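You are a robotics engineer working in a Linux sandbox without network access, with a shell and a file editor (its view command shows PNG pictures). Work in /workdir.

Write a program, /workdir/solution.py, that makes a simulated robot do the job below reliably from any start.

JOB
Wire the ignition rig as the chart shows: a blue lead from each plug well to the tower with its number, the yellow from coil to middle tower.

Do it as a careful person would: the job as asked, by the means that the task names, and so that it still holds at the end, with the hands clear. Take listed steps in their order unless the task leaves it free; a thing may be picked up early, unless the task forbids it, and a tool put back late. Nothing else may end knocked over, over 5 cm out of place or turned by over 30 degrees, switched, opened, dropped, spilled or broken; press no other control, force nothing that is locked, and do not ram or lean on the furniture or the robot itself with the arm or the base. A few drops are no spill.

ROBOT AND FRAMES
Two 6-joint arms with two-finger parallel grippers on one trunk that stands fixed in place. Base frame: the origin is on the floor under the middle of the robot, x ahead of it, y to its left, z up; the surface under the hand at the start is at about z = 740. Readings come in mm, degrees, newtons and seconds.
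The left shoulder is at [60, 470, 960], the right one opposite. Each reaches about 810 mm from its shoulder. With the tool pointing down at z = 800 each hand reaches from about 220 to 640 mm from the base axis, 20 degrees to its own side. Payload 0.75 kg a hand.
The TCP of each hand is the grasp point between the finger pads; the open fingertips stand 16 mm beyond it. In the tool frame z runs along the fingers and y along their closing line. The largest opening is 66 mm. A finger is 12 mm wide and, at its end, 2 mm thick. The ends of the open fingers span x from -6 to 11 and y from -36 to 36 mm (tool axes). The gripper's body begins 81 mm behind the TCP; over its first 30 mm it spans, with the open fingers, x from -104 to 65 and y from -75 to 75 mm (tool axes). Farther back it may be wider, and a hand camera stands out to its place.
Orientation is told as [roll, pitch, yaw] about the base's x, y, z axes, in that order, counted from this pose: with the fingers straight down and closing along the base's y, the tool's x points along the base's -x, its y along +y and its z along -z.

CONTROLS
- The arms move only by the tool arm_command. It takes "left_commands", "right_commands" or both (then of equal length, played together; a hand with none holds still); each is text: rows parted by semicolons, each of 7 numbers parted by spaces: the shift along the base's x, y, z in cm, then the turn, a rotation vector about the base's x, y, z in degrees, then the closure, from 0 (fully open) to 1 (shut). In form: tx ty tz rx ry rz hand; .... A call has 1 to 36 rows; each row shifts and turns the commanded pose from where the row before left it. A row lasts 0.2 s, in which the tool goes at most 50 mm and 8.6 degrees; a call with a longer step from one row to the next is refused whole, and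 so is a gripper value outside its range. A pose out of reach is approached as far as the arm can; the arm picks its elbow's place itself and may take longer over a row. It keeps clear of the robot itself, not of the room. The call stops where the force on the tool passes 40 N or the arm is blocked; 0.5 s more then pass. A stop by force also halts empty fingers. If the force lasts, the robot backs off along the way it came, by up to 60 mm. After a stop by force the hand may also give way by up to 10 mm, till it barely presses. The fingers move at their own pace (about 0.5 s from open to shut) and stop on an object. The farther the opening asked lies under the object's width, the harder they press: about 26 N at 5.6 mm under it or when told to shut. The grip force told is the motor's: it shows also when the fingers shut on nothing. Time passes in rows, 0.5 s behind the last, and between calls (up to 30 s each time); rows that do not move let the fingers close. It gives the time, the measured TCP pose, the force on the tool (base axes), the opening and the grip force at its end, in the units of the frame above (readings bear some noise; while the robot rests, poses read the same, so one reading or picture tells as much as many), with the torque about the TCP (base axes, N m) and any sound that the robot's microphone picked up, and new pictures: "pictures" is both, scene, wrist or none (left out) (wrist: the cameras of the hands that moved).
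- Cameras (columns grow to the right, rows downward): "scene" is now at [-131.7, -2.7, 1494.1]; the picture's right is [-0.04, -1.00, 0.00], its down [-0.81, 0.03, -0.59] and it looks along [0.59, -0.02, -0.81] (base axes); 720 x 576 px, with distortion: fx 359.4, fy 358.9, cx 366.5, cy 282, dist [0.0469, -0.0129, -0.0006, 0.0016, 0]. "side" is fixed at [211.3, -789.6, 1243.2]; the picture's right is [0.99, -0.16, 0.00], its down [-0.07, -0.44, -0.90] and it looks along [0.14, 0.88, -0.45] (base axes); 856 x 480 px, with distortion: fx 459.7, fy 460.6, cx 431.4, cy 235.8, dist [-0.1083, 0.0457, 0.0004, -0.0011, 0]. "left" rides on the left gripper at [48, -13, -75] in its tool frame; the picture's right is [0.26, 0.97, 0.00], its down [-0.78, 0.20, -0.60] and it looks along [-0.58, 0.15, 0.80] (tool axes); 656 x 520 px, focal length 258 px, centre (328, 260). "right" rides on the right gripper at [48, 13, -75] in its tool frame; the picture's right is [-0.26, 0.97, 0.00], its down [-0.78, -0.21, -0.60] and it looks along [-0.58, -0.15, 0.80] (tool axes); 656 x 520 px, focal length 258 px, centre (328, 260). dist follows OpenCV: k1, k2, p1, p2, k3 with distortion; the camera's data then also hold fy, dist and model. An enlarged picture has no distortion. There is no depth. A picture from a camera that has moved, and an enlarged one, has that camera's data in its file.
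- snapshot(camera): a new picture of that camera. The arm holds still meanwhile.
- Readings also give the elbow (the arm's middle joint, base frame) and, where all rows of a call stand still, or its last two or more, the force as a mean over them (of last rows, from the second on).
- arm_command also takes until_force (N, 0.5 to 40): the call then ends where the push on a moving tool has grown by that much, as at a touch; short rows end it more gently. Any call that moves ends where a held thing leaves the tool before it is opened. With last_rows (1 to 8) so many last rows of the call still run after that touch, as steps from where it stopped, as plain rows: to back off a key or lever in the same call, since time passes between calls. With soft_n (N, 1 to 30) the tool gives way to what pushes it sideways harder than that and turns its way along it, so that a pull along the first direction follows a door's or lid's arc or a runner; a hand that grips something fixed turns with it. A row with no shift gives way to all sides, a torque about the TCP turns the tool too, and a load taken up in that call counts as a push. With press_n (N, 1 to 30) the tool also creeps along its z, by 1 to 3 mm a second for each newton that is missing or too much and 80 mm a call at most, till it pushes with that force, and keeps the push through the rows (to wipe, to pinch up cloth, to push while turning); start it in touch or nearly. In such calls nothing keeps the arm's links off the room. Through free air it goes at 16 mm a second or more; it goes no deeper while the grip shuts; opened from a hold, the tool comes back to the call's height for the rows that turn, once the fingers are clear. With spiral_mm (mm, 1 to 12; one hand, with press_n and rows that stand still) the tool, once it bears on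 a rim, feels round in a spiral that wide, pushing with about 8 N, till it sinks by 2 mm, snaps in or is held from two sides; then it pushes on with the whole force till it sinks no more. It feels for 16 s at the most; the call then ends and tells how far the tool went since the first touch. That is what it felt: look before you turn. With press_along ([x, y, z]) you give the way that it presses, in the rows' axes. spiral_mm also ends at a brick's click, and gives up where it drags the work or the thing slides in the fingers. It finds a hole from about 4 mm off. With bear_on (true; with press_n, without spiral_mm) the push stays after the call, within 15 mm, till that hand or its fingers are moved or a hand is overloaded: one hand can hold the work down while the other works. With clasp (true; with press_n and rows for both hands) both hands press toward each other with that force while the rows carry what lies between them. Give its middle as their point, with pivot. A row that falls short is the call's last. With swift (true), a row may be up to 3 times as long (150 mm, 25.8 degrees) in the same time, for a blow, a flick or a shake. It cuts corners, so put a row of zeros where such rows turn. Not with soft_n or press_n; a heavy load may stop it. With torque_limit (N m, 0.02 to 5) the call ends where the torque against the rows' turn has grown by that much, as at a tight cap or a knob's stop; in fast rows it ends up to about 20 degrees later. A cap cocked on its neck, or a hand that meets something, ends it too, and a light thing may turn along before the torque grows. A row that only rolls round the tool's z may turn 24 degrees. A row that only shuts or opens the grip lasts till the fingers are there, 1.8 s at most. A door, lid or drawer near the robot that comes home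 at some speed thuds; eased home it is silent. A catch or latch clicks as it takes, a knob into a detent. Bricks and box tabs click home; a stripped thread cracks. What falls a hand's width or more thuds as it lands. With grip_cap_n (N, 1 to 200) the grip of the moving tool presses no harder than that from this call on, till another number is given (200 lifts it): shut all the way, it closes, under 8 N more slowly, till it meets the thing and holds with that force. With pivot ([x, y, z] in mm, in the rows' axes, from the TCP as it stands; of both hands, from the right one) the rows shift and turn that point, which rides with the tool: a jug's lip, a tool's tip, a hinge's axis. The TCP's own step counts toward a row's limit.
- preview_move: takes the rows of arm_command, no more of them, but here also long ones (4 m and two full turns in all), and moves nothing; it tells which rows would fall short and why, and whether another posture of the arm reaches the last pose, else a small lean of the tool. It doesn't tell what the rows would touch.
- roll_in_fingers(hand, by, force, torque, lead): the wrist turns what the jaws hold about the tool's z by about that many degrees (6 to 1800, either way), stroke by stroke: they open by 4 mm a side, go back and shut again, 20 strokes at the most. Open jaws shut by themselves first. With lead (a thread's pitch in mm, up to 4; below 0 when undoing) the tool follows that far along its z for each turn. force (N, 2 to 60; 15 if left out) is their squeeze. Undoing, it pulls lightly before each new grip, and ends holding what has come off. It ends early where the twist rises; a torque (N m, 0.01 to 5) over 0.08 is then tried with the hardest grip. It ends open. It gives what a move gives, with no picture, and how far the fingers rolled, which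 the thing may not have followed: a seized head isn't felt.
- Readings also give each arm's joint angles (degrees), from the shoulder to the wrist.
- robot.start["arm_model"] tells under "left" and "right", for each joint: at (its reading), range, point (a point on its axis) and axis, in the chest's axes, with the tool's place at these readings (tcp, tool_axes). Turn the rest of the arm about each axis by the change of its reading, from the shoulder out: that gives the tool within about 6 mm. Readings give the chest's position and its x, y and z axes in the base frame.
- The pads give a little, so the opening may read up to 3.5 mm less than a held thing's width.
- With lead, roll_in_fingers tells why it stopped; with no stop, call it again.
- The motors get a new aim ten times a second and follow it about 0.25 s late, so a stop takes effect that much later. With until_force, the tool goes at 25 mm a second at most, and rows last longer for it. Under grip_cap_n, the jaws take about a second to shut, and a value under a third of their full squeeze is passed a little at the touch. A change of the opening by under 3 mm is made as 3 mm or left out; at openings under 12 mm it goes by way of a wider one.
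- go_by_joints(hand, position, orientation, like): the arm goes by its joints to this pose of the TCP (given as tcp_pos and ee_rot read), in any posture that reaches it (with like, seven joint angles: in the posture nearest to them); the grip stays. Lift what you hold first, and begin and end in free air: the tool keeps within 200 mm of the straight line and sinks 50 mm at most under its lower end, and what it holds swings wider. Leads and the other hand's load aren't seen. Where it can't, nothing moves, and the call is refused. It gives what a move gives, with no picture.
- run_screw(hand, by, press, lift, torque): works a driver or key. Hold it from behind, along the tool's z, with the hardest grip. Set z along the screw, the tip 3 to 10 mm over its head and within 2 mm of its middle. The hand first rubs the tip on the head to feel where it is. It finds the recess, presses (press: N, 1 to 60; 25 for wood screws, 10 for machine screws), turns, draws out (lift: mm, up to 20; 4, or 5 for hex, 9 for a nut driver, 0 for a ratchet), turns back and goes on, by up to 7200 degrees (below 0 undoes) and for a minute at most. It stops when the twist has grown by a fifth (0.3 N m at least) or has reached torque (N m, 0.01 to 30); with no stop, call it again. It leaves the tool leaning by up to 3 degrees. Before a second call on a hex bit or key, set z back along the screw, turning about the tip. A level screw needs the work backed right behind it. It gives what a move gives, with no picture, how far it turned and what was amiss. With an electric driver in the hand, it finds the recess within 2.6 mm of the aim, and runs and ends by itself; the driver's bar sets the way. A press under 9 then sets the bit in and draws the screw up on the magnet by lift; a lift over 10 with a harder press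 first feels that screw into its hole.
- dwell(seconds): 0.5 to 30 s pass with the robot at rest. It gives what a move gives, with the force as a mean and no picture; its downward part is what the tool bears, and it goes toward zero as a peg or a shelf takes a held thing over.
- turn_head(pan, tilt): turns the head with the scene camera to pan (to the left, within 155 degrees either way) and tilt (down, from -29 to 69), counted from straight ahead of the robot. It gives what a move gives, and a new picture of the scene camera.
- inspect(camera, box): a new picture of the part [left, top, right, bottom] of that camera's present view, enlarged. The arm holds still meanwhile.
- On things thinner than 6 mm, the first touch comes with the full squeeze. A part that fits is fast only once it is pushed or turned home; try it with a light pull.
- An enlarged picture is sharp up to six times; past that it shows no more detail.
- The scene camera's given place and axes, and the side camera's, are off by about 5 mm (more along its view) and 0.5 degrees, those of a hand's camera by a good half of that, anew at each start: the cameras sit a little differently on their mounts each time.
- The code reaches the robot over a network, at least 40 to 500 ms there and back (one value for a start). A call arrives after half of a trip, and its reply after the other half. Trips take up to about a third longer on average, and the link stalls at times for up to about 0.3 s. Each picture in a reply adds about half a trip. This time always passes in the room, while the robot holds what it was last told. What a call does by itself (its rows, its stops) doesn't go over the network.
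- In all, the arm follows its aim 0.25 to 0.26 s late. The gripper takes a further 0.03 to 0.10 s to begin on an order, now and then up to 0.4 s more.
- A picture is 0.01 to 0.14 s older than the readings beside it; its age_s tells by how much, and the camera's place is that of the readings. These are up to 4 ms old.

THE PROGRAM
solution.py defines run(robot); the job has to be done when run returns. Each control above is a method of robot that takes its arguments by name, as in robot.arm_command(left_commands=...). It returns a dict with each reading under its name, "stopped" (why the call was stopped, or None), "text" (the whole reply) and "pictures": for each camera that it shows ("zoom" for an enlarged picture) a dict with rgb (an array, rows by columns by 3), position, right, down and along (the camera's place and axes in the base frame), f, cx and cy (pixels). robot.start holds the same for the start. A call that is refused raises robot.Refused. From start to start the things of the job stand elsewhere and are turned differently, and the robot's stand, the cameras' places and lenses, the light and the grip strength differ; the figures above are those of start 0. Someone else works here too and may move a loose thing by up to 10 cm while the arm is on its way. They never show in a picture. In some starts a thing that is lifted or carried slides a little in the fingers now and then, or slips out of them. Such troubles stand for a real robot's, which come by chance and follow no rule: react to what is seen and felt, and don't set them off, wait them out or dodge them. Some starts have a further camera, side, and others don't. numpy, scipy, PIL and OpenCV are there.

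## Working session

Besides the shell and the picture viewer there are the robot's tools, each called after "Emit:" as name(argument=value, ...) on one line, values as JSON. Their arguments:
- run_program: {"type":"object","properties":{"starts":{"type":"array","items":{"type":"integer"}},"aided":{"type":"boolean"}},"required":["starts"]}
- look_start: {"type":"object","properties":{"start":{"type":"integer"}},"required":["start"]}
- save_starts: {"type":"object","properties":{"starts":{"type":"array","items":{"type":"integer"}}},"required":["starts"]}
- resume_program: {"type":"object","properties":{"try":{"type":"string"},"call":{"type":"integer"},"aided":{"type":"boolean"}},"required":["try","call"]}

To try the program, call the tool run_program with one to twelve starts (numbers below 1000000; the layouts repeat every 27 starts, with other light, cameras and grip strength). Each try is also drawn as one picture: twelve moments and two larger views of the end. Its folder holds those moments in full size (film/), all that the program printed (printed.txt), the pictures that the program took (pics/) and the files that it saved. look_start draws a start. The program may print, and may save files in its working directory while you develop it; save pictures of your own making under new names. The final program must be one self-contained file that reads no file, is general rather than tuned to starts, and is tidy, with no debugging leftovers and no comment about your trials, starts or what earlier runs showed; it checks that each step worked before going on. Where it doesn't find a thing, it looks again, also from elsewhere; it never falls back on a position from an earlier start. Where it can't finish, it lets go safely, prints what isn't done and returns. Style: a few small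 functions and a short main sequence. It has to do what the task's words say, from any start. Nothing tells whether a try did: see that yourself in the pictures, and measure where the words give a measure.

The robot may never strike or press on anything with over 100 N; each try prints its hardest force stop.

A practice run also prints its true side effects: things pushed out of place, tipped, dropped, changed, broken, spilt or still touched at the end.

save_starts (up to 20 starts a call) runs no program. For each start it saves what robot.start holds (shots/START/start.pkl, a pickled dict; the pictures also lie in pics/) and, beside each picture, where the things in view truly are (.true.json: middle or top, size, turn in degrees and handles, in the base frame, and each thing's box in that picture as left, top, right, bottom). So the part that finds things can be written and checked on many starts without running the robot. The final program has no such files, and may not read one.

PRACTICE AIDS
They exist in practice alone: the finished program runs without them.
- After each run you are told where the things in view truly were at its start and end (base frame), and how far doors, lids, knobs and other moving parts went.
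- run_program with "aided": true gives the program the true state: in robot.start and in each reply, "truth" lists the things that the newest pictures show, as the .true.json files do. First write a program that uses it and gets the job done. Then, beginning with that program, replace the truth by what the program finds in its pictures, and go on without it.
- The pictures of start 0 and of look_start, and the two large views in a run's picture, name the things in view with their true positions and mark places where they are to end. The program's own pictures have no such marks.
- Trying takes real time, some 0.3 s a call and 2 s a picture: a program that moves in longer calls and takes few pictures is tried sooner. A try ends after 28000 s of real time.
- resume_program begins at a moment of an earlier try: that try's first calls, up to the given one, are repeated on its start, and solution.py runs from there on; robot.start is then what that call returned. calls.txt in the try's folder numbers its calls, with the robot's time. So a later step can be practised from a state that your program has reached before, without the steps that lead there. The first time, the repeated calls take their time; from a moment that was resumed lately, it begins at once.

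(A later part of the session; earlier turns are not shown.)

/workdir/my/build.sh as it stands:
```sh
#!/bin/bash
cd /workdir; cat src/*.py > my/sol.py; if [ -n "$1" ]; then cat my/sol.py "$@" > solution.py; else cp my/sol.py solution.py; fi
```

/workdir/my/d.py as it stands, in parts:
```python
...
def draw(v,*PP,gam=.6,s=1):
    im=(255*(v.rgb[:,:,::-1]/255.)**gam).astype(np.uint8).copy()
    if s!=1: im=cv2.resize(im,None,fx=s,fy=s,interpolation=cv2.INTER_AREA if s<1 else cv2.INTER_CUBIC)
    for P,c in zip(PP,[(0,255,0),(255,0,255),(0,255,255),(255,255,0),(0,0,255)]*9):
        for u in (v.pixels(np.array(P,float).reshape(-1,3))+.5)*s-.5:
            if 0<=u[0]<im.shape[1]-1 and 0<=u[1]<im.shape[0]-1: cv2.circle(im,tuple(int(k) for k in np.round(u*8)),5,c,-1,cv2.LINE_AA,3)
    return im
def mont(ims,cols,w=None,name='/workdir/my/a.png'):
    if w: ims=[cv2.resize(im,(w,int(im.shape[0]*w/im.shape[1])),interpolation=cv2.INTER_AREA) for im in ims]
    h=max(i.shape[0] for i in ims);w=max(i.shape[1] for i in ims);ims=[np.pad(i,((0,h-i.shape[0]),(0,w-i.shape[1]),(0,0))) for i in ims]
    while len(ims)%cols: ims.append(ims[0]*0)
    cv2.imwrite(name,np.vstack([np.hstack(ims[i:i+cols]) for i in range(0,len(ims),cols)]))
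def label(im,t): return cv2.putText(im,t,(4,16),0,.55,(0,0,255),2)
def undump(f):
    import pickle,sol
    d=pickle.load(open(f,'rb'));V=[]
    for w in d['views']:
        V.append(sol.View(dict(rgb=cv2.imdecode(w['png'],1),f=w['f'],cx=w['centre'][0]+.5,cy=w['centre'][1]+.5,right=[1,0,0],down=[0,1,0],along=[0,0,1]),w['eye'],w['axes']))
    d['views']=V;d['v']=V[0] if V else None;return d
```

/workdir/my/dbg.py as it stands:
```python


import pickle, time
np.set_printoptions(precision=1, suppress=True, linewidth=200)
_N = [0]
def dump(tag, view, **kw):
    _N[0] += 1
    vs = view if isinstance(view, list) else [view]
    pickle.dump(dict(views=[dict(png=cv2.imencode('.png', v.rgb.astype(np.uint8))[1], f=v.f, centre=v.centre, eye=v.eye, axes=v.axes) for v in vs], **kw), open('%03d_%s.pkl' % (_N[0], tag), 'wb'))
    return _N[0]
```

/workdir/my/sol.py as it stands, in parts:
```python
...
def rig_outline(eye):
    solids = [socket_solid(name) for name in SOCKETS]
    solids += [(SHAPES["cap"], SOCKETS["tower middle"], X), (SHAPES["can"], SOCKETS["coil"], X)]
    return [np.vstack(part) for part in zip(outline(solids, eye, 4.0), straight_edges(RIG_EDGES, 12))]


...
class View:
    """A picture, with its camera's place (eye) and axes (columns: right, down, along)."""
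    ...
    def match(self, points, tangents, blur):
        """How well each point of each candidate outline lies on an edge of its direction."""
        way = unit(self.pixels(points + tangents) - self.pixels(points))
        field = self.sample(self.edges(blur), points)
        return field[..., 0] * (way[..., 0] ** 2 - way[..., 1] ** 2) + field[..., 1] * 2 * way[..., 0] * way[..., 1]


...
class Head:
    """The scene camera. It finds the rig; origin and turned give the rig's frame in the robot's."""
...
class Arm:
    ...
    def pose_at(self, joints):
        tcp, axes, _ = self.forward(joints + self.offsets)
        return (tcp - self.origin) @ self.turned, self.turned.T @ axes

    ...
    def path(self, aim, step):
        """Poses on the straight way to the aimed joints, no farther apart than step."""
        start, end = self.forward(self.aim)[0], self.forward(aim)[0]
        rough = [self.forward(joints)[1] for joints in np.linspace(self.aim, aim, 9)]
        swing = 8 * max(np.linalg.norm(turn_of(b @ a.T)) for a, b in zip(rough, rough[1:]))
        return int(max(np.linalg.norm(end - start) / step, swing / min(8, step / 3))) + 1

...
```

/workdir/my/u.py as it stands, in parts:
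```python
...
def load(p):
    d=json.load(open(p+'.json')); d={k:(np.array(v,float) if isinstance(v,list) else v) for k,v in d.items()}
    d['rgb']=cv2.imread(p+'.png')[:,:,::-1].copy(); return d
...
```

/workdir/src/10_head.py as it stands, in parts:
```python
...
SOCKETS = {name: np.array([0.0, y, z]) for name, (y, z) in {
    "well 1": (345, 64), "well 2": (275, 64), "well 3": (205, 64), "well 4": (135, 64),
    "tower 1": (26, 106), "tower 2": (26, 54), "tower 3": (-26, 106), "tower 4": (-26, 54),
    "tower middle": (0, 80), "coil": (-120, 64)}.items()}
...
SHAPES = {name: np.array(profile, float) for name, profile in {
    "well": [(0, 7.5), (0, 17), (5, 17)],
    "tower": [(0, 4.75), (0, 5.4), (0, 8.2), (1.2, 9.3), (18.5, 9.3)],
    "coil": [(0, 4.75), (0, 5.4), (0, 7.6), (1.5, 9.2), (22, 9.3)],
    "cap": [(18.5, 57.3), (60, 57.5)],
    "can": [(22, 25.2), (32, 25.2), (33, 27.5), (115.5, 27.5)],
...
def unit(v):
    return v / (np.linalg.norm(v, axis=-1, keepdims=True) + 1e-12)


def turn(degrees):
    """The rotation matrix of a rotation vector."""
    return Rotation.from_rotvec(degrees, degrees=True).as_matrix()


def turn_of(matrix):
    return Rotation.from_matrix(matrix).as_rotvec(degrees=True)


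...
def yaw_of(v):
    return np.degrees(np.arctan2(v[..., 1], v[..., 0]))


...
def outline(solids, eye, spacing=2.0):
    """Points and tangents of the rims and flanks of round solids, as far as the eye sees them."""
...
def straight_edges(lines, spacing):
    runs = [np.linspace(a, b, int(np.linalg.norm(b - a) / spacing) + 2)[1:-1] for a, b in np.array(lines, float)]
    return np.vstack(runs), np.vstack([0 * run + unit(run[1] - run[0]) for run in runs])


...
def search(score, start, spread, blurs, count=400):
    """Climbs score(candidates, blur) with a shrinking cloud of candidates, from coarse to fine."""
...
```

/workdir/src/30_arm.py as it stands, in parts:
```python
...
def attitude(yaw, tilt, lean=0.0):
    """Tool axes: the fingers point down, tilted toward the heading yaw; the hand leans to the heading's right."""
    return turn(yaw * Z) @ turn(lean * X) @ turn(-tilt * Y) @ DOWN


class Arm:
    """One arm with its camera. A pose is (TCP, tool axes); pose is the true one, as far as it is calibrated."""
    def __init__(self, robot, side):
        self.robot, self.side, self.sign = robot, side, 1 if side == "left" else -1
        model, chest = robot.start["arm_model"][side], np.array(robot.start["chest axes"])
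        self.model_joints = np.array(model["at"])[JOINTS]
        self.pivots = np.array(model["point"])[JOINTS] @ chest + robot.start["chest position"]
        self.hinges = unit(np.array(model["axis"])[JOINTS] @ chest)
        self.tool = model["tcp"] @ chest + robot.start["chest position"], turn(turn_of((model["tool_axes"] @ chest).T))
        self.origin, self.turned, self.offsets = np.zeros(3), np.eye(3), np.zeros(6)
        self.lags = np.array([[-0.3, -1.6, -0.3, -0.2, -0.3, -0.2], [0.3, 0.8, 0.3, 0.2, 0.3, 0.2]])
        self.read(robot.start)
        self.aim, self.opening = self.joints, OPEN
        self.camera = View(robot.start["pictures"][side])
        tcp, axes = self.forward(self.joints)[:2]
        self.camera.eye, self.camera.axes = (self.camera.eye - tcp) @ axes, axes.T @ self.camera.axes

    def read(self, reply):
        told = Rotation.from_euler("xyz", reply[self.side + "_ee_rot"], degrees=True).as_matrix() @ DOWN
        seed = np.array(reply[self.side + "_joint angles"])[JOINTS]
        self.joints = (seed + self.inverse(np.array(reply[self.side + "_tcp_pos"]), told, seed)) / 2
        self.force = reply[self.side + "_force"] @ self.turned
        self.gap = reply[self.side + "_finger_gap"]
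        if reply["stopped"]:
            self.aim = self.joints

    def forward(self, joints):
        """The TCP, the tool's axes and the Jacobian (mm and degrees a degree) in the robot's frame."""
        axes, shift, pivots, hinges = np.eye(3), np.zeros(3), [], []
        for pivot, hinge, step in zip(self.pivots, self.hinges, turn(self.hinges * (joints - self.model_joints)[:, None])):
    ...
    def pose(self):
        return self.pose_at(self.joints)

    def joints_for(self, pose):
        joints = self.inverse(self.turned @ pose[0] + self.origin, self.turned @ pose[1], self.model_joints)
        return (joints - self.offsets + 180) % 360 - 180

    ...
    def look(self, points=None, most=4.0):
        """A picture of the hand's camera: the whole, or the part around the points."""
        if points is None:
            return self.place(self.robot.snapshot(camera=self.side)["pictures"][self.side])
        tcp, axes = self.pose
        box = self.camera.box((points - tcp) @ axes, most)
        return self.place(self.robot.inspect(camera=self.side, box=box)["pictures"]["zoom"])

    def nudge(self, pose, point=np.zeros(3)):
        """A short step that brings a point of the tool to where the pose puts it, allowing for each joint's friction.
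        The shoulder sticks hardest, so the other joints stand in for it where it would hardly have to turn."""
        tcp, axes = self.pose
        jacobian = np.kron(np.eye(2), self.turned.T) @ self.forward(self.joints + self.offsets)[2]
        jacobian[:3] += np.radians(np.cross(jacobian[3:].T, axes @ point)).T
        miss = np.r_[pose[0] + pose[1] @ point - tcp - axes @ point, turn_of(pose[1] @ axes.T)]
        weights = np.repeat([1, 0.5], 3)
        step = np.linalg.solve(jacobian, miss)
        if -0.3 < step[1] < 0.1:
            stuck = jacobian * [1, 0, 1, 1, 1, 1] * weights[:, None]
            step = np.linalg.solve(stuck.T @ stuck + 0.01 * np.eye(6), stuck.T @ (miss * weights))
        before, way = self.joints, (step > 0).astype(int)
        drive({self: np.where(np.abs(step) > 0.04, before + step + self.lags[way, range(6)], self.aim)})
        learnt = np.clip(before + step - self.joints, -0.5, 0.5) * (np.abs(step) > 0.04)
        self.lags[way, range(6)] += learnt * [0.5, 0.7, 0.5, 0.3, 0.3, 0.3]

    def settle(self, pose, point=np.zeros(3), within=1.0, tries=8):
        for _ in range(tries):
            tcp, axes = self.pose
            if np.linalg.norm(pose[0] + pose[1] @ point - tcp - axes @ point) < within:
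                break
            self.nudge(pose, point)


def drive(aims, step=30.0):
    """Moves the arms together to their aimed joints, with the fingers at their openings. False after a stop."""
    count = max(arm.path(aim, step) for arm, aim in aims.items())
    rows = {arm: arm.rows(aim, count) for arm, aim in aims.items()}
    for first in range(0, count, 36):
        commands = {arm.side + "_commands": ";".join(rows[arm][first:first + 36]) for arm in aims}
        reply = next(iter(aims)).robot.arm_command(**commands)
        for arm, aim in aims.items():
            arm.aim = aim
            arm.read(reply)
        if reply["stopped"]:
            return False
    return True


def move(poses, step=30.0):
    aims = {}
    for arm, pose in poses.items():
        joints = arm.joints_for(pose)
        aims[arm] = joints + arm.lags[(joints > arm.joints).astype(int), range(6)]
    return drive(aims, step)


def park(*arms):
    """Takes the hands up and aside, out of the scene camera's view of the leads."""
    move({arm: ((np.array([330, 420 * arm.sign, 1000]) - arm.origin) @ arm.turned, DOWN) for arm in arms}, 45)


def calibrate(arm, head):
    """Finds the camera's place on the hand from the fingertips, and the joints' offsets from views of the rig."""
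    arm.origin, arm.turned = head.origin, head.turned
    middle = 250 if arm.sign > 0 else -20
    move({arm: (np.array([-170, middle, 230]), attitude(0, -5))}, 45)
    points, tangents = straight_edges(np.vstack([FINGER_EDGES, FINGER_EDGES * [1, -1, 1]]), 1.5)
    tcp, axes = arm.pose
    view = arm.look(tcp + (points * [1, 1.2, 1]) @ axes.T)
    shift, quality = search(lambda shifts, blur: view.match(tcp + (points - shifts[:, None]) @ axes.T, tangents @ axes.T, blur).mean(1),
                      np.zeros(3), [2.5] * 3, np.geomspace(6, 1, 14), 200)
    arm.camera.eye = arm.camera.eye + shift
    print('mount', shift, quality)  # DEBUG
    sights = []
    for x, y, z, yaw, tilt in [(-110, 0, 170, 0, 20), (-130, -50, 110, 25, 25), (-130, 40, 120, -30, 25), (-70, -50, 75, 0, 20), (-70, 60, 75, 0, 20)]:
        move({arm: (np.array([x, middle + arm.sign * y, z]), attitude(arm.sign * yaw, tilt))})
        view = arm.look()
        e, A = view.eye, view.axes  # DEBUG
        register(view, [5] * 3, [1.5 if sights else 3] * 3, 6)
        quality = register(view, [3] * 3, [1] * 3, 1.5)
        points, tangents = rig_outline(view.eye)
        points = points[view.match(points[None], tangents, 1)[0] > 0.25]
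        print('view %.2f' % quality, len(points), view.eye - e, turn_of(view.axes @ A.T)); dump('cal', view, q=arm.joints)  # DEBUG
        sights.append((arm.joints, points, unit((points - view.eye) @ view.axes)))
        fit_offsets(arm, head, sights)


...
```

```bash
cd /workdir && python3 - <<'E'
s=open('src/30_arm.py').read()
s=s.replace('''        self.lags = np.array([[-0.3, -1.6, -0.3, -0.2, -0.3, -0.2], [0.3, 0.8, 0.3, 0.2, 0.3, 0.2]])
''','''        self.play, self.slack = np.array([0.1, 1.0, 0.25, 0.08, 0.15, 0.08]), np.zeros(6)
''')
s=s.replace('''        if reply["stopped"]:
            self.aim = self.joints

''','''
    def follow(self, aim, reply):
        """Notes a move, and where it has left each joint within the play that friction gives it."""
        before = self.joints
        self.read(reply)
        moved = self.joints - before
        slack = np.clip(self.slack + aim - self.aim - moved, -self.play, self.play)
        driven = (np.abs(moved) > 0.15) & (np.abs(moved) * 20 > np.abs(moved).max())
        self.aim, self.slack = aim, np.where(driven & ((self.play < 0.5) | (slack * moved > 0)), np.sign(moved) * self.play, slack)
        if reply["stopped"]:
            self.aim, self.slack = self.joints, np.zeros(6)

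    def aim_for(self, joints):
        step = joints - self.joints
        return self.aim + (step + np.sign(step) * self.play - self.slack) * (np.abs(step) > 0.04)

''')
a=s.index("        before, way = self.joints");b=s.index("    def settle")
s=s[:a]+'''        return drive({self: self.aim_for(self.joints + step)})

'''+s[b:]
a=s.index("def move(");b=s.index("def park(")
s=s[:a]+'''def move(poses, step=30.0):
    return drive({arm: arm.aim_for(arm.joints_for(pose)) for arm, pose in poses.items()}, step)


'''+s[b:]
s=s.replace('''        for arm, aim in aims.items():
            arm.aim = aim
            arm.read(reply)
        if reply["stopped"]:
            return False
    return True''','''        if reply["stopped"]:
            break
    for arm, aim in aims.items():
        arm.follow(aim, reply)
    trace(aims, reply)  # DEBUG
    return not reply["stopped"]''')
s=s.replace('''    points, tangents = straight_edges(np.vstack([FINGER''','''    lags = []
    for swing in (-3, 3):
        drive({arm: arm.aim + swing * np.eye(6)[1] * 1.2})
        lags.append(arm.aim[1] - arm.joints[1])
    arm.play[1] = arm.slack[1] = 0.45 * (lags[1] - lags[0])
    points, tangents = straight_edges(np.vstack([FINGER''')
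s=s.replace("print(","log(")
s=s.replace("log('mount', shift, quality)","log('mount', shift, quality, 'play', arm.play[1])")
open('src/30_arm.py','w').write(s)
E
cat > src/40_boot.py <<'E'
# ---------------------------------------------------------------- boots

GRIP = 20.0  # the fingers take a boot this far behind its shoulder


class Boot:
    """A boot of a lead: place is the point of its axis where it is gripped, axis points to its tip."""

    def __init__(self, kind, place, axis, quality=0.0):
        self.kind, self.place, self.axis, self.quality = kind, np.array(place, float), unit(axis), quality
        self.radius, self.reach = SHAPES[kind][:, 1].max(), GRIP + SHAPES[kind][-1, 0]
        self.tip, self.rear = self.place + self.reach * self.axis, self.place + (GRIP + SHAPES[kind][0, 0]) * self.axis
        self.solid = SHAPES[kind], self.place + GRIP * self.axis, self.axis

    def moved(self, shift, axes):
        return Boot(self.kind, shift + axes @ self.place, axes @ self.axis, self.quality)

    def surroundings(self, margin):
        return np.array([self.tip, self.rear])[:, None] + margin * np.vstack([np.eye(3), -np.eye(3)])

    def fitted(self, view, spread, coarse, shown=None):
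        """The boot as the view shows it, sought within the spread (along, across, up, pitch, yaw)."""
        across = unit(np.cross(Z, self.axis))
        frame = np.array([self.axis, across, np.cross(self.axis, across)])
        points, tangents = outline([self.solid], view.eye, 1.5)
        if shown:
            points, tangents = points[shown(points)], tangents[shown(points)]

        def score(changes, blur):
            turns, places = turn(-changes[:, 3:] @ frame[1:]), self.place + changes[:, None, :3] @ frame
            return view.match((points - self.place) @ turns + places, tangents @ turns, blur).mean(1)

        best, quality = search(score, np.zeros(5), spread, np.geomspace(coarse, 1, 18), 200)
        return Boot(self.kind, self.place + best[:3] @ frame, turn(best[3:] @ frame[1:]) @ self.axis, quality)


E
cat >> my/dbg.py <<'E'
_LOG = open('log.txt', 'w')
_LAST = {}
_CALLS = [0]
def log(*a):
    print(*[('%.2f' % v if isinstance(v, (float, np.floating)) else v) for v in a], file=_LOG, flush=True)
def trace(aims, reply):
    _LAST.update(reply)
    extra = {k: v for k, v in reply.items() if v and ('sound' in k or k == 'stopped' or 'heard' in k)}
    for A in aims:
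        log('   . %.1f' % reply['clock'], A.side[0], A.pose[0], 'lag', A.aim - A.joints, 'F', A.force, 'gap', A.gap, extra or '')
def true_boots(A, truth):
    E = [np.array(e) for l in truth if 'lead' in l['name'] for e in l.get('corners', [])]
    out = []
    for t in truth:
        if 'boot' in t['name'] and E:
            c = np.array(t['centre']); e = min(E, key=lambda e: np.linalg.norm(e - c)); ax = unit(c - e) @ A.turned
            kind = 'black' if 'plug' in t['name'] else 'gray'
            out.append(Boot(kind, (c - A.origin) @ A.turned + ax * ((9 if kind == 'black' else 14.5) - GRIP), ax))
    return out
E
cat > my/e3.py <<'E'
def pick(A,b,tilt):
    yaw=yaw_of(b.axis);R=attitude(yaw,tilt);A.opening=32
    move({A:(b.place+130*Z,R)});move({A:(b.place+50*Z,R)})
    v=A.look(b.surroundings(25));b=b.fitted(v,[5,5,3,3,6],10).fitted(v,[2,1,2,3,2],2);log('spot',b.place,b.axis,b.quality)
    R=attitude(yaw_of(b.axis),tilt);t=np.radians(tilt)
    g=np.array([3,0,16-(b.radius-1.5-6*np.sin(t))/np.cos(t)])
    for h,w in((20,2),(8,1.5),(0,1)):
        log('want',b.place-R@g+h*Z);A.settle((b.place-R@g+h*Z,R),g,w,4)
    dump('pre',A.look(b.surroundings(15)),pose=A.pose,b=b.__dict__)
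    A.opening=0;drive({A:A.aim});drive({A:A.aim})
    p,R=A.pose;h=b.moved(-p@R,R.T);h=Boot(b.kind,h.place*[1,0,1],h.axis*[1,0,1]);log('held',h.place,h.axis,A.gap)
    move({A:(p+50*Z,R)})
    dump('lift',A.look(h.moved(*A.pose).surroundings(15)),pose=A.pose,h=h.__dict__,gap=A.gap)
    return h
def run(robot):
    L,R=Arm(robot,'left'),Arm(robot,'right')
    park(L,R)
    head=Head(robot);log('head',head.origin,turn_of(head.turned),head.quality)
    for A in (L,R): calibrate(A,head);move({A:(A.pose[0]+[-80,0,100],A.pose[1])});park(A)
    B=true_boots(L,robot.start['truth'])[6:8]
    H={A:pick(A,b,20) for A,b in zip((L,R),B)}
    S={L:SOCKETS['well 2'],R:SOCKETS['tower 2']};Rr=attitude(0,20)
    move({A:(S[A]+[-120,0,50],Rr) for A in S})
    pickle.dump({A.side:{k:v for k,v in A.__dict__.items() if k not in('robot','camera')}|dict(eye=A.camera.eye,axes=A.camera.axes,h=H[A].__dict__) for A in S},open('state.pkl','wb'))
    for A in (R,L):
        h=H[A]
        for x in (-30,-12,-4):
            log('want tip',S[A]+x*X);A.settle((S[A]+x*X-Rr@h.tip,Rr),h.tip,1 if x>-20 else 4,5)
            dump('near',[A.look(),A.look(h.moved(*A.pose).surroundings(18))],pose=A.pose,h=h.__dict__,gap=A.gap,S=S[A])
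            b=min(true_boots(A,robot.snapshot(camera='scene')['truth']),key=lambda b:np.linalg.norm(b.place-A.pose[0]));log('true',b.place,b.tip,'think',h.moved(*A.pose).place,h.moved(*A.pose).tip)
E
my/build.sh my/dbg.py my/e3.py
```

```text
(no output)
```

Emit:
run_program(starts=[3], aided=true)

```text
start 3: the program ran to its end; ended at 91 s after 91 calls; force stops 0; side effects: ign lead3 a is still touched; ign lead3 b is still touched; picture: runs/010_start3/film.png
truly, at the start (base frame, mm): ignition lead middle [234.0, -16.0, 745.0]; plug boot middle [232.0, 239.0, 749.0], turned -176.0 degrees; tower boot middle [236.0, -265.0, 748.0], turned 0.0 degrees; ignition lead middle [290.0, 10.0, 745.0]; plug boot middle [288.0, 265.0, 749.0], turned -176.0 degrees; tower boot middle [291.0, -239.0, 748.0], turned 0.0 degrees; ignition lead middle [336.0, -2.0, 745.0]; plug boot middle [337.0, 253.0, 749.0], turned -176.0 degrees; tower boot middle [335.0, -251.0, 748.0], turned -1.0 degrees; ignition lead middle [386.0, -31.0, 745.0]; plug boot middle [387.0, 224.0, 749.0], turned -177.0 degrees; tower boot middle [384.0, -280.0, 748.0], turned -1.0 degrees; coil lead middle [460.0, -93.0, 745.0]; tower boot middle [454.0, 76.0, 748.0], turned 2.0 degrees; tower boot middle [466.0, -263.0, 748.0], turned -178.0 degrees; flange nut middle [385.0, 380.0, 746.0], turned -90.0 degrees
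truly, at the end (base frame, mm): ignition lead middle [233.0, -16.0, 745.0]; plug boot middle [232.0, 239.0, 749.0], turned -180.0 degrees; tower boot middle [236.0, -265.0, 748.0], turned 0.0 degrees; ignition lead middle [259.0, 13.0, 745.0]; plug boot middle [290.0, 263.0, 749.0], turned -13.0 degrees; tower boot middle [290.0, -231.0, 748.0], turned -164.0 degrees; ignition lead middle [276.0, 12.0, 745.0]; plug boot middle [336.0, 250.0, 749.0], turned -28.0 degrees; tower boot middle [324.0, -224.0, 749.0], turned -154.0 degrees; ignition lead middle [337.0, 26.0, 779.0]; plug boot middle [457.0, 151.0, 802.0], turned 143.0 degrees; tower boot middle [460.0, -100.0, 792.0], turned 71.0 degrees; coil lead middle [460.0, -93.0, 745.0]; tower boot middle [454.0, 76.0, 748.0], turned 2.0 degrees; tower boot middle [466.0, -263.0, 748.0], turned -178.0 degrees; flange nut middle [455.0, 380.0, 746.0], turned -90.0 degrees
```

```bash
cd /workdir && grep -v '^   \.' runs/010_start3/log.txt | grep -v -e '^view' -e '^want' | cut -c1-170 | awk '/offsets/{l=$0;next} {if(l)print l;l="";print}'; sed -n '/^spot/,$p' runs/010_start3/log.txt | grep -e '^   ' -e want | cut -c1-130; python3 - <<'E'
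import sys;sys.path.insert(0,'my')
from d import *
from sol import *
import glob
ims=[]
for f in sorted(glob.glob('runs/010_start3/0*.pkl'))[10:]:
    d=undump(f);v=d['views'][-1]
    b=d.get('b') or d['h'];b=Boot(b['kind'],b['place'],b['axis'])
    if 'h' in d: b=b.moved(*d['pose'])
    ims.append(label(draw(v,outline([b.solid],v.eye,3)[0],rig_outline(v.eye)[0],gam=.55),f[16:]))
mont(ims,4,480)
E
ls runs/010_start3/film
```

```text
head [ 494.3 -138.5  741. ] [ 0.   0.  -0.7] 0.45
mount [ 2.7 -0.1 -0.9] 0.35 play 1.18
offsets [-0.1 -0.6 -0.2  2.4  0.5 -0.8 -5.6  5.5  3.6  0.   0.   0.1 -0.1 -0.1 -0.1 -0.  -0.  -0.  -0.2  0.1] cost 11.3
mount [-0.8  0.1 -2.7] 0.35 play 0.97
offsets [-0.8 -0.3 -0.2  1.7  0.7  0.7  1.  12.3 -0.2  0.1  0.   0.2  0.1 -0.2 -0.2 -0.2  0.   0.1 -0.3  0.4] cost 13.2
spot [-107.8  337.9    9.3] [0. 1. 0.] 0.45
held [2.5 0.  9.2] [-0.9  0.   0.3] 11.50
spot [-109.1 -148.4    9. ] [-0. -1.  0.] 0.42
held [ 2.9 -0.  10.4] [-0.9 -0.   0.3] 10.10
true [-66.   25.7  52.1] [-31.   26.   52.2] think [-64.   25.7  52.8] [-29.1  25.7  53.5]
true [-48.   26.   51.2] [-13.1  25.1  51.2] think [-46.2  26.1  52.8] [-11.2  26.1  53.4]
true [-41.   25.9  51.2] [-6.  26.2 51.2] think [-39.1  25.8  53.2] [-4.2 25.6 54. ]
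true [-70.7 282.3  58.7] [-24.7 282.7  57.4] think [-74.3 275.   63.6] [-28.3 274.9  63.8]
true [-54.7 282.4  57.8] [ -8.7 282.9  56.4] think [-58.1 274.6  63.8] [-12.1 274.6  63.8]
true [-45.7 283.5  57.8] [  0.3 284.   56.4] think [-49.5 275.5  63.3] [ -3.5 275.5  63.6]
want [-107.8  337.4   39.4]
   . 56.8 l [-108.   339.1   38.1] lag [-0.6  0.6 -0.3  0.9 -1.5 -1. ] F [-2.7  3.2  1.9] gap 32.00 
   . 57.6 l [-106.9  337.    38.2] lag [-0.6  0.4 -0.2  1.  -1.1 -0.8] F [-3.1  3.3  2.4] gap 32.00 
want [-107.8  337.4   27.4]
   . 58.5 l [-107.1  337.2   29.4] lag [-0.5  0.6  0.4  0.8 -1.5 -0.6] F [ 1.5 -0.1  1.4] gap 32.00 
   . 59.3 l [-107.2  337.5   26.6] lag [-0.4  0.6  0.3  0.8 -1.2 -0.7] F [0.7 0.  2. ] gap 32.00 
want [-107.8  337.4   19.4]
   . 60.1 l [-108.5  338.9   19.7] lag [-0.4  0.6 -0.1  0.8 -1.5 -0.8] F [-2.7  2.5  1.9] gap 32.00 
   . 60.9 l [-107.7  338.1   18.9] lag [-0.3  0.6 -0.2  0.9 -1.5 -0.7] F [-1.8  3.3  1.7] gap 32.00 
   . 62.0 l [-106.8  337.1   18.8] lag [-0.3  0.5 -0.   0.8 -1.3 -0.7] F [1.  0.5 6.2] gap 11.50 
   . 62.8 l [-106.8  337.1   18.8] lag [-0.3  0.5 -0.   0.8 -1.3 -0.7] F [ 0.3 -0.2  5.5] gap 11.50 
   . 64.1 l [-107.6  335.    66.9] lag [-0.6 -2.  -0.1  1.  -0.7 -0.6] F [-0.   0.2 -3.4] gap 11.50 
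   . 67.3 r [-104.4 -141.1  129.5] lag [-0.2  0.8 -0.9  0.8 -0.5  0. ] F [-3.8 -3.7 -0.9] gap 32.00 
   . 68.5 r [-105.  -141.7   56.2] lag [-0.8  1.4 -0.9  1.2 -0.5 -1. ] F [0.9 1.3 1.3] gap 32.00 
want [-109.1 -147.6   40.2]
   . 69.7 r [-108.6 -147.8   40.2] lag [-0.7  1.2 -0.7  1.2 -0.7 -1. ] F [0.8 1.5 1.8] gap 32.00 
want [-109.1 -147.6   28.2]
   . 70.5 r [-109.4 -148.2   27.8] lag [-0.5  1.1 -0.5  1.  -1.  -1. ] F [-0.1  0.8  1.1] gap 32.00 
want [-109.1 -147.6   20.2]
   . 71.3 r [-108.4 -147.    20.1] lag [-0.4  1.1 -0.5  0.9 -0.8 -0.5] F [1.4 1.4 1.1] gap 32.00 
   . 72.5 r [-106.8 -147.6   19.9] lag [-0.4  1.1 -0.6  1.5 -0.4 -1.3] F [2.8 1.7 3.1] gap 10.30 
   . 73.3 r [-106.8 -147.6   19.9] lag [-0.4  1.1 -0.6  1.5 -0.4 -1.3] F [3.  1.8 3.2] gap 10.10 
   . 74.5 r [-110.2 -149.1   67.8] lag [-0.4 -0.9 -1.4  1.1 -0.3 -0.6] F [-1.3 -1.4 -3.3] gap 10.10 
   . 77.7 l [-119.2  275.4  117.1] lag [ 0.1 -1.3 -0.1  0.  -0.1 -0.2] F [ 2.7 -4.7 -2.7] gap 11.50 
   . 77.7 r [-116.5   25.6  113.6] lag [ 0.4  0.6 -1.8 -0.2  0.3  0.1] F [-2.1 -3.5 -0.2] gap 10.30 
want tip [-30.  26.  54.]
   . 78.8 r [-70.5  20.1  61.3] lag [ 0.1  1.7 -3.  -0.3  1.4  0. ] F [-4.1 -4.9  0.3] gap 10.10 
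   . 79.7 r [-64.9  25.7  63.6] lag [ 0.4  1.6 -2.9  0.   1.8  0. ] F [-4.3 -4.2  0. ] gap 10.10 
want tip [-12.  26.  54.]
   . 80.9 r [-49.   27.3  63.3] lag [-0.   1.3 -2.6 -0.1  1.5  0.2] F [-3.9 -4.5  0.1] gap 14.00 
   . 81.7 r [-47.1  26.2  63.6] lag [ 0.1  1.2 -2.5 -0.3  1.6  0.5] F [-3.8 -4.5  0.9] gap 15.50 
want tip [-4. 26. 54.]
   . 83.0 r [-40.   25.8  64. ] lag [-0.   1.3 -2.5  0.   1.5 -0. ] F [-3.9 -5.5  0.3] gap 15.50 
want tip [-30. 275.  64.]
   . 84.7 l [-81.5 281.2  68.1] lag [-0.2  1.3 -1.4 -0.1  0.3 -0.3] F [-2.4  3.3  1.5] gap 11.50 
   . 85.5 l [-75.1 275.   73.1] lag [ 0.2  1.1 -1.2 -0.2  0.7  0.1] F [-3.9  4.5 -0.2] gap 11.50 
want tip [-12. 275.  64.]
   . 86.7 l [-60.3 274.1  72.5] lag [-0.3  1.1 -1.5  0.4  1.  -0.2] F [-2.7  3.2 -0.7] gap 15.10 
   . 87.5 l [-58.8 274.6  73.3] lag [-0.2  1.  -1.2 -0.1  0.8  0.2] F [-4.6  3.   0.8] gap 17.30 
want tip [ -4. 275.  64.]
   . 88.8 l [-51.5 275.9  72.3] lag [-0.1  1.1 -1.4 -0.6  0.9  0.4] F [-3.9  4.4 -0. ] gap 17.50 
   . 89.6 l [-49.9 276.1  72.8] lag [ 0.2  1.  -1.5 -0.4  0.9  0.2] F [-3.4  3.8  1.6] gap 17.50 
   . 90.4 l [-50.3 275.5  72.8] lag [ 0.2  1.  -1.6  0.   1.1 -0.1] F [-2.8  3.9  0.4] gap 17.50 
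00_0s.png
01_8s.png
02_23s.png
03_33s.png
04_46s.png
05_57s.png
06_62s.png
07_72s.png
08_80s.png
09_83s.png
10_88s.png
11_91s.png
```

View /workdir/my/a.png

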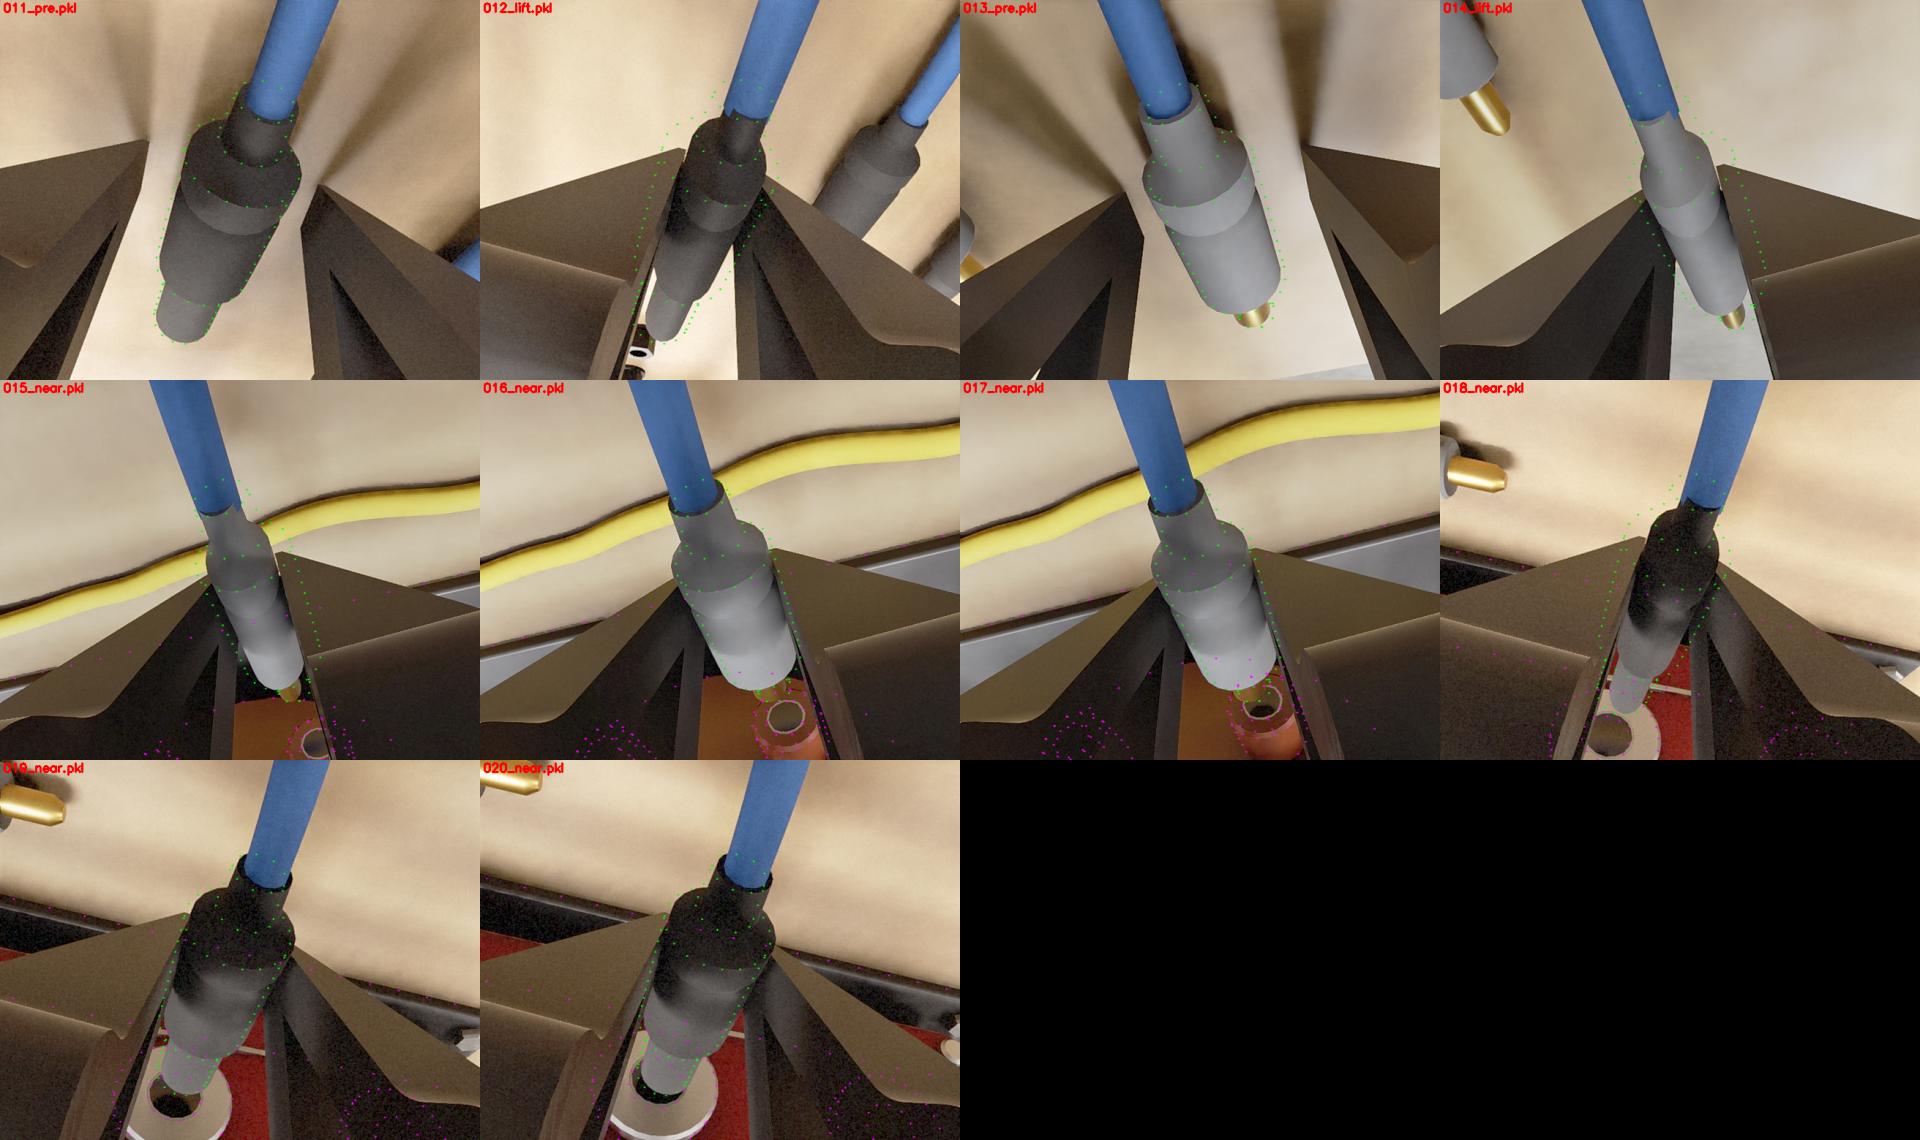

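View /workdir/runs/010_start3/film.png

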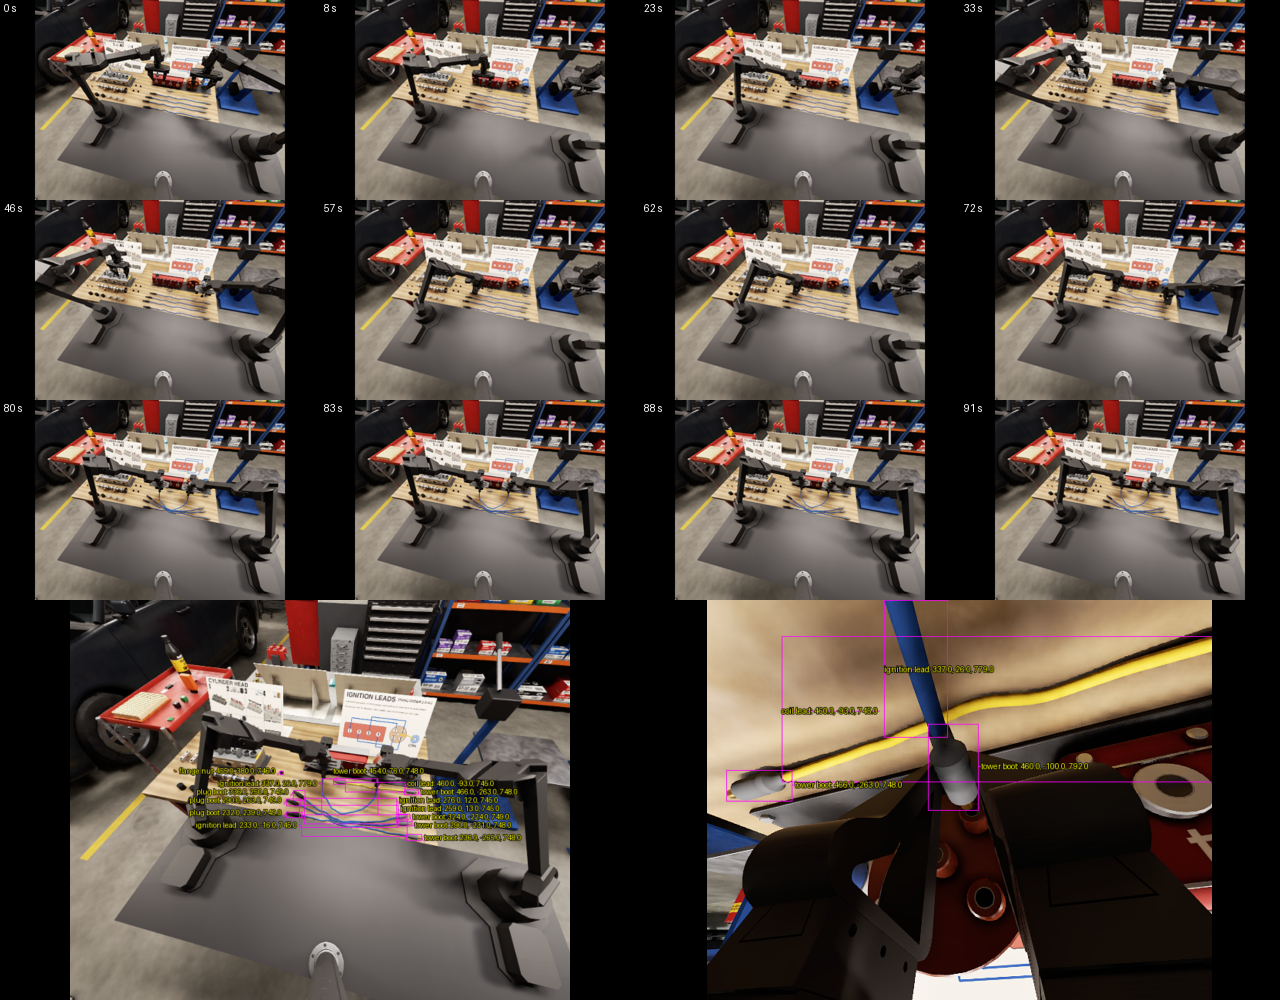

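```bash
cd /workdir
cat > my/e4.py <<'E'
def run(robot):
    L,R=Arm(robot,'left'),Arm(robot,'right')
E
python3 - <<'E'
import pickle,base64
st=pickle.load(open('runs/010_start3/state.pkl','rb'))
open('my/e4.py','w').write('''
import base64
ST=pickle.loads(base64.b64decode(%r))
def run(robot):
    print([k for k in robot.start])
    arms=[]
    for side,lag in (('left',[.2,1,-1.6,0,1.1,-.1]),('right',[0,1.3,-2.5,0,1.5,0])):
        A=Arm.__new__(Arm);A.__dict__.update(ST[side]);A.robot=robot;A.read(robot.start);A.aim=A.joints+lag;A.slack=A.play*[1,1,-1,0,1,0]
        A.camera=View(dict(rgb=np.zeros((520,656,3)),f=258,cx=328,cy=260,right=X,down=Y,along=Z),A.eye,A.axes);arms.append(A)
    L,R=arms
    S={L:SOCKETS['well 2'],R:SOCKETS['tower 2']};Rr=attitude(0,20)
    for A in (R,L):
        h=Boot(A.h['kind'],A.h['place'],A.h['axis'])
        p,Ra=A.pose_at(A.aim)
        for k in range(1,16):
            ok=drive({A:A.joints_for((p+4*k*X,Ra))});log('push',4*k,'tip',h.moved(*A.pose).tip-S[A],turn_of(A.pose[1]@Rr.T),[l for l in _LAST['text'].splitlines() if 'ound' in l or 'click' in l])
            if k%%3==0 or not ok: dump('push',A.look(h.moved(*A.pose).surroundings(18)),pose=A.pose,h=h.__dict__,gap=A.gap,S=S[A])
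            if not ok or A.force[0]<-34: break
        log(_LAST['text'])
        A.opening=26;drive({A:A.aim})
        dump('free',A.look(h.moved(*A.pose).surroundings(18)),pose=A.pose,h=h.__dict__,gap=A.gap,S=S[A])
        move({A:(A.pose[0]+[-30,0,70],Rr)})
'''%base64.b64encode(pickle.dumps(st)))
E
my/build.sh my/dbg.py my/e4.py
```

```text
(no output)
```

Emit:
resume_program(try="010_start3", call=91, aided=true)

```text
start 3: the program ran to its end; ended at 115 s after 36 calls; force stops 2, the hardest at 40 N; side effects: none; picture: runs/011_start3/film.png
truly, at the start (base frame, mm): ignition lead middle [234.0, -16.0, 745.0]; plug boot middle [232.0, 239.0, 749.0], turned -176.0 degrees; tower boot middle [236.0, -265.0, 748.0], turned 0.0 degrees; ignition lead middle [290.0, 10.0, 745.0]; plug boot middle [288.0, 265.0, 749.0], turned -176.0 degrees; tower boot middle [291.0, -239.0, 748.0], turned 0.0 degrees; ignition lead middle [336.0, -2.0, 745.0]; plug boot middle [337.0, 253.0, 749.0], turned -176.0 degrees; tower boot middle [335.0, -251.0, 748.0], turned -1.0 degrees; ignition lead middle [386.0, -31.0, 745.0]; plug boot middle [387.0, 224.0, 749.0], turned -177.0 degrees; tower boot middle [384.0, -280.0, 748.0], turned -1.0 degrees; coil lead middle [460.0, -93.0, 745.0]; tower boot middle [454.0, 76.0, 748.0], turned 2.0 degrees; tower boot middle [466.0, -263.0, 748.0], turned -178.0 degrees; flange nut middle [385.0, 380.0, 746.0], turned -90.0 degrees
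truly, at the end (base frame, mm): ignition lead middle [233.0, -16.0, 745.0]; plug boot middle [232.0, 239.0, 749.0], turned -180.0 degrees; tower boot middle [236.0, -265.0, 748.0], turned 0.0 degrees; ignition lead middle [259.0, 13.0, 745.0]; plug boot middle [290.0, 263.0, 749.0], turned -13.0 degrees; tower boot middle [290.0, -231.0, 748.0], turned -164.0 degrees; ignition lead middle [276.0, 12.0, 745.0]; plug boot middle [336.0, 250.0, 749.0], turned -28.0 degrees; tower boot middle [324.0, -224.0, 749.0], turned -154.0 degrees; ignition lead middle [359.0, 28.0, 775.0]; plug boot middle [486.0, 150.0, 802.0], turned 0.0 degrees; tower boot middle [476.0, -99.0, 791.0], turned -125.0 degrees; coil lead middle [460.0, -93.0, 745.0]; tower boot middle [454.0, 76.0, 748.0], turned 2.0 degrees; tower boot middle [466.0, -263.0, 748.0], turned -178.0 degrees; flange nut middle [455.0, 380.0, 746.0], turned -90.0 degrees
['stopped', 'text', 'clock', 'left_tcp_pos', 'left_ee_rot', 'left_force', 'left_wrist_torque', 'left_finger_gap', 'left_grip_force', 'left_joint angles', 'left_elbow', 'right_tcp_pos', 'right_ee_rot', 'right_force', 'right_wrist_torque', 'right_finger_gap', 'right_grip_force', 'right_joint angles', 'right_elbow', 'chest position', 'chest axes', 'head pan, tilt', 'taken', 'truth', 'pictures', 'arm_model']
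```

```bash
cd /workdir && grep -e '^   ' -e '^push' runs/011_start3/log.txt | sed 's/lag.*F /F /' | cut -c1-250 | paste -sd' \n' ; grep -i -e sound -e click -e stop runs/011_start3/log.txt | cut -c1-300 | head -5; python3 - <<'E'
import sys;sys.path.insert(0,'my')
from d import *
from sol import *
import glob
ims=[]
for f in sorted(glob.glob('runs/011_start3/0*.pkl')):
    d=undump(f);v=d['views'][-1]
    b=d.get('b') or d['h'];b=Boot(b['kind'],b['place'],b['axis'])
    if 'h' in d: b=b.moved(*d['pose'])
    ims.append(label(draw(v,outline([b.solid],v.eye,3)[0],rig_outline(v.eye)[0],gam=.55),f[16:]))
mont(ims,4,400)
E
```

```text
   . 91.7 r [-35.8  25.4  63.7] F [-4.3 -5.5  0.1] gap 15.50  push 4 tip [ 0.  -0.7 -0.4] [-0.2 -0.  -0.2] []
   . 92.5 r [-33.4  25.7  63. ] F [-5.9 -5.1  0.4] gap 15.50  push 8 tip [ 2.4 -0.4 -1.1] [-0.2  0.1 -0.2] []
   . 93.3 r [-30.7  27.1  63.8] F [-8.6 -6.   2.6] gap 15.50  push 12 tip [ 5.1  0.9 -0.4] [-0.1  0.2 -0.2] []
   . 94.3 r [-28.4  27.5  63.8] F [-10.3  -7.3   4.6] gap 15.50  push 16 tip [ 7.4  1.2 -0.5] [-0.1  0.4 -0.3] []
   . 95.1 r [-25.7  27.6  64.1] F [-13.8  -9.2   5.3] gap 15.50  push 20 tip [10.   1.4 -0.4] [-0.2  0.5 -0.4] []
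   . 95.9 r [-24.3  27.7  63.4] F [-19.5 -13.5   8.1] gap 15.70  push 24 tip [11.3  1.3 -1.3] [-0.4  1.  -0.6] []
   . 96.8 r [-23.7  27.9  62.8] F [-23.4 -16.   10.3] gap 15.70  push 28 tip [11.9  1.4 -2.1] [-0.5  1.3 -0.6] []
   . 97.7 r [-23.1  28.1  61.7] F [-30.3 -20.3  12.9] gap 15.70  push 32 tip [12.5  1.5 -3.5] [-0.9  1.9 -0.7] []
   . 98.6 r [-23.3  28.1  61.9] F [0.4 1.5 5.8] gap 15.70 {'stopped': 'stopped in row 1 (right hand): the force on the tool passed its limit at 40 N (the readings are from after the stop); the commanded pose is now the measured one'} push 36 tip [12.2  1.4 -3.6] [-1.1  2.2 -0.7] []
   . 99.8 r [-23.   28.6  62. ] F [1.7 2.2 0.1] gap 25.60     . 101.1 r [-49.6  28.5 128.4] F [ 5.1  5.7 -1.9] gap 25.60 
   . 101.9 l [-48.1 274.7  74.9] F [-3.3  3.5 -0. ] gap 17.50  push 4 tip [-1.2 -0.4  1.9] [ 0.1 -0.5 -0.1] []
   . 102.7 l [-47.3 273.8  76. ] F [-9.   6.7  1.3] gap 17.50  push 8 tip [-0.5 -1.1  2.7] [-0.1 -0.   0.2] []
   . 103.5 l [-47.1 272.9  76.3] F [-15.    8.1   4.3] gap 17.50  push 12 tip [-0.3 -1.7  2.7] [-0.2  0.3  0.5] []
   . 104.6 l [-40.4 274.1  73.7] F [-6.2  4.  -1.8] gap 17.50  push 16 tip [ 6.3 -0.9  0.1] [ 0.1  0.3 -0.1] []
   . 105.6 l [-36.9 274.1  73.5] F [-9.7  6.3 -1. ] gap 17.50  push 20 tip [ 9.8 -0.9 -0.1] [0.1 0.3 0. ] []
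   . 106.4 l [-33.2 273.9  73.4] F [-10.1   5.9  -0.6] gap 17.50  push 24 tip [13.5 -1.1 -0.2] [0.1 0.3 0. ] []
   . 107.3 l [-31.7 274.2  73.3] F [-15.3   8.7   2.8] gap 17.50  push 28 tip [15.  -0.7 -0.6] [0.2 0.7 0.1] []
   . 108.2 l [-30.4 273.6  72.7] F [-20.1  12.1   4.8] gap 17.50  push 32 tip [16.2 -1.1 -1.4] [0.3 1.  0.3] []
   . 109.0 l [-28.4 273.5  72.1] F [-23.3  14.    6.6] gap 17.60  push 36 tip [18.2 -1.2 -2.2] [0.4 1.2 0.2] []
   . 109.9 l [-22.4 273.8  72.4] F [-20.4  13.    6. ] gap 17.60  push 40 tip [24.2 -1.  -1.8] [0.5 1.1 0.1] []
   . 110.7 l [-20.3 273.8  72.4] F [-23.5  14.5   6.7] gap 17.60 {'heard': 'snap'} push 44 tip [26.3 -1.1 -1.9] [0.5 1.2 0. ] []
   . 111.5 l [-20.  273.8  72.3] F [-31.4  18.6  11.4] gap 17.60  push 48 tip [26.5 -1.1 -2.5] [0.8 1.8 0.1] []
   . 112.6 l [-20.4 273.8  72.2] F [-4.6  2.5  6.4] gap 17.50 {'stopped': 'stopped in row 1 (left hand): the force on the tool passed its limit at 40 N (the readings are from after the stop); the commanded pose is now the measured one'} push 52 tip [26.  -0.9 -2.8] [1.2 2.1 0.2] []
   . 113.8 l [-20.2 273.3  72. ] F [ 1.2 -1.  -0.2] gap 25.60     . 115.1 l [-47.8 272.3 139.5] F [ 3.8 -4.1 -1. ] gap 25.60 
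   . 98.6 r [-23.3  28.1  61.9] lag [0. 0. 0. 0. 0. 0.] F [0.4 1.5 5.8] gap 15.70 {'stopped': 'stopped in row 1 (right hand): the force on the tool passed its limit at 40 N (the readings are from after the stop); the commanded pose is now the measured one'}
stops so far: 1, the hardest at 40 N
stopped in row 1 (right hand): the force on the tool passed its limit at 40 N (the readings are from after the stop); the commanded pose is now the measured one
   . 112.6 l [-20.4 273.8  72.2] lag [0. 0. 0. 0. 0. 0.] F [-4.6  2.5  6.4] gap 17.50 {'stopped': 'stopped in row 1 (left hand): the force on the tool passed its limit at 40 N (the readings are from after the stop); the commanded pose is now the measured one'}
stops so far: 2, the hardest at 40 N
```

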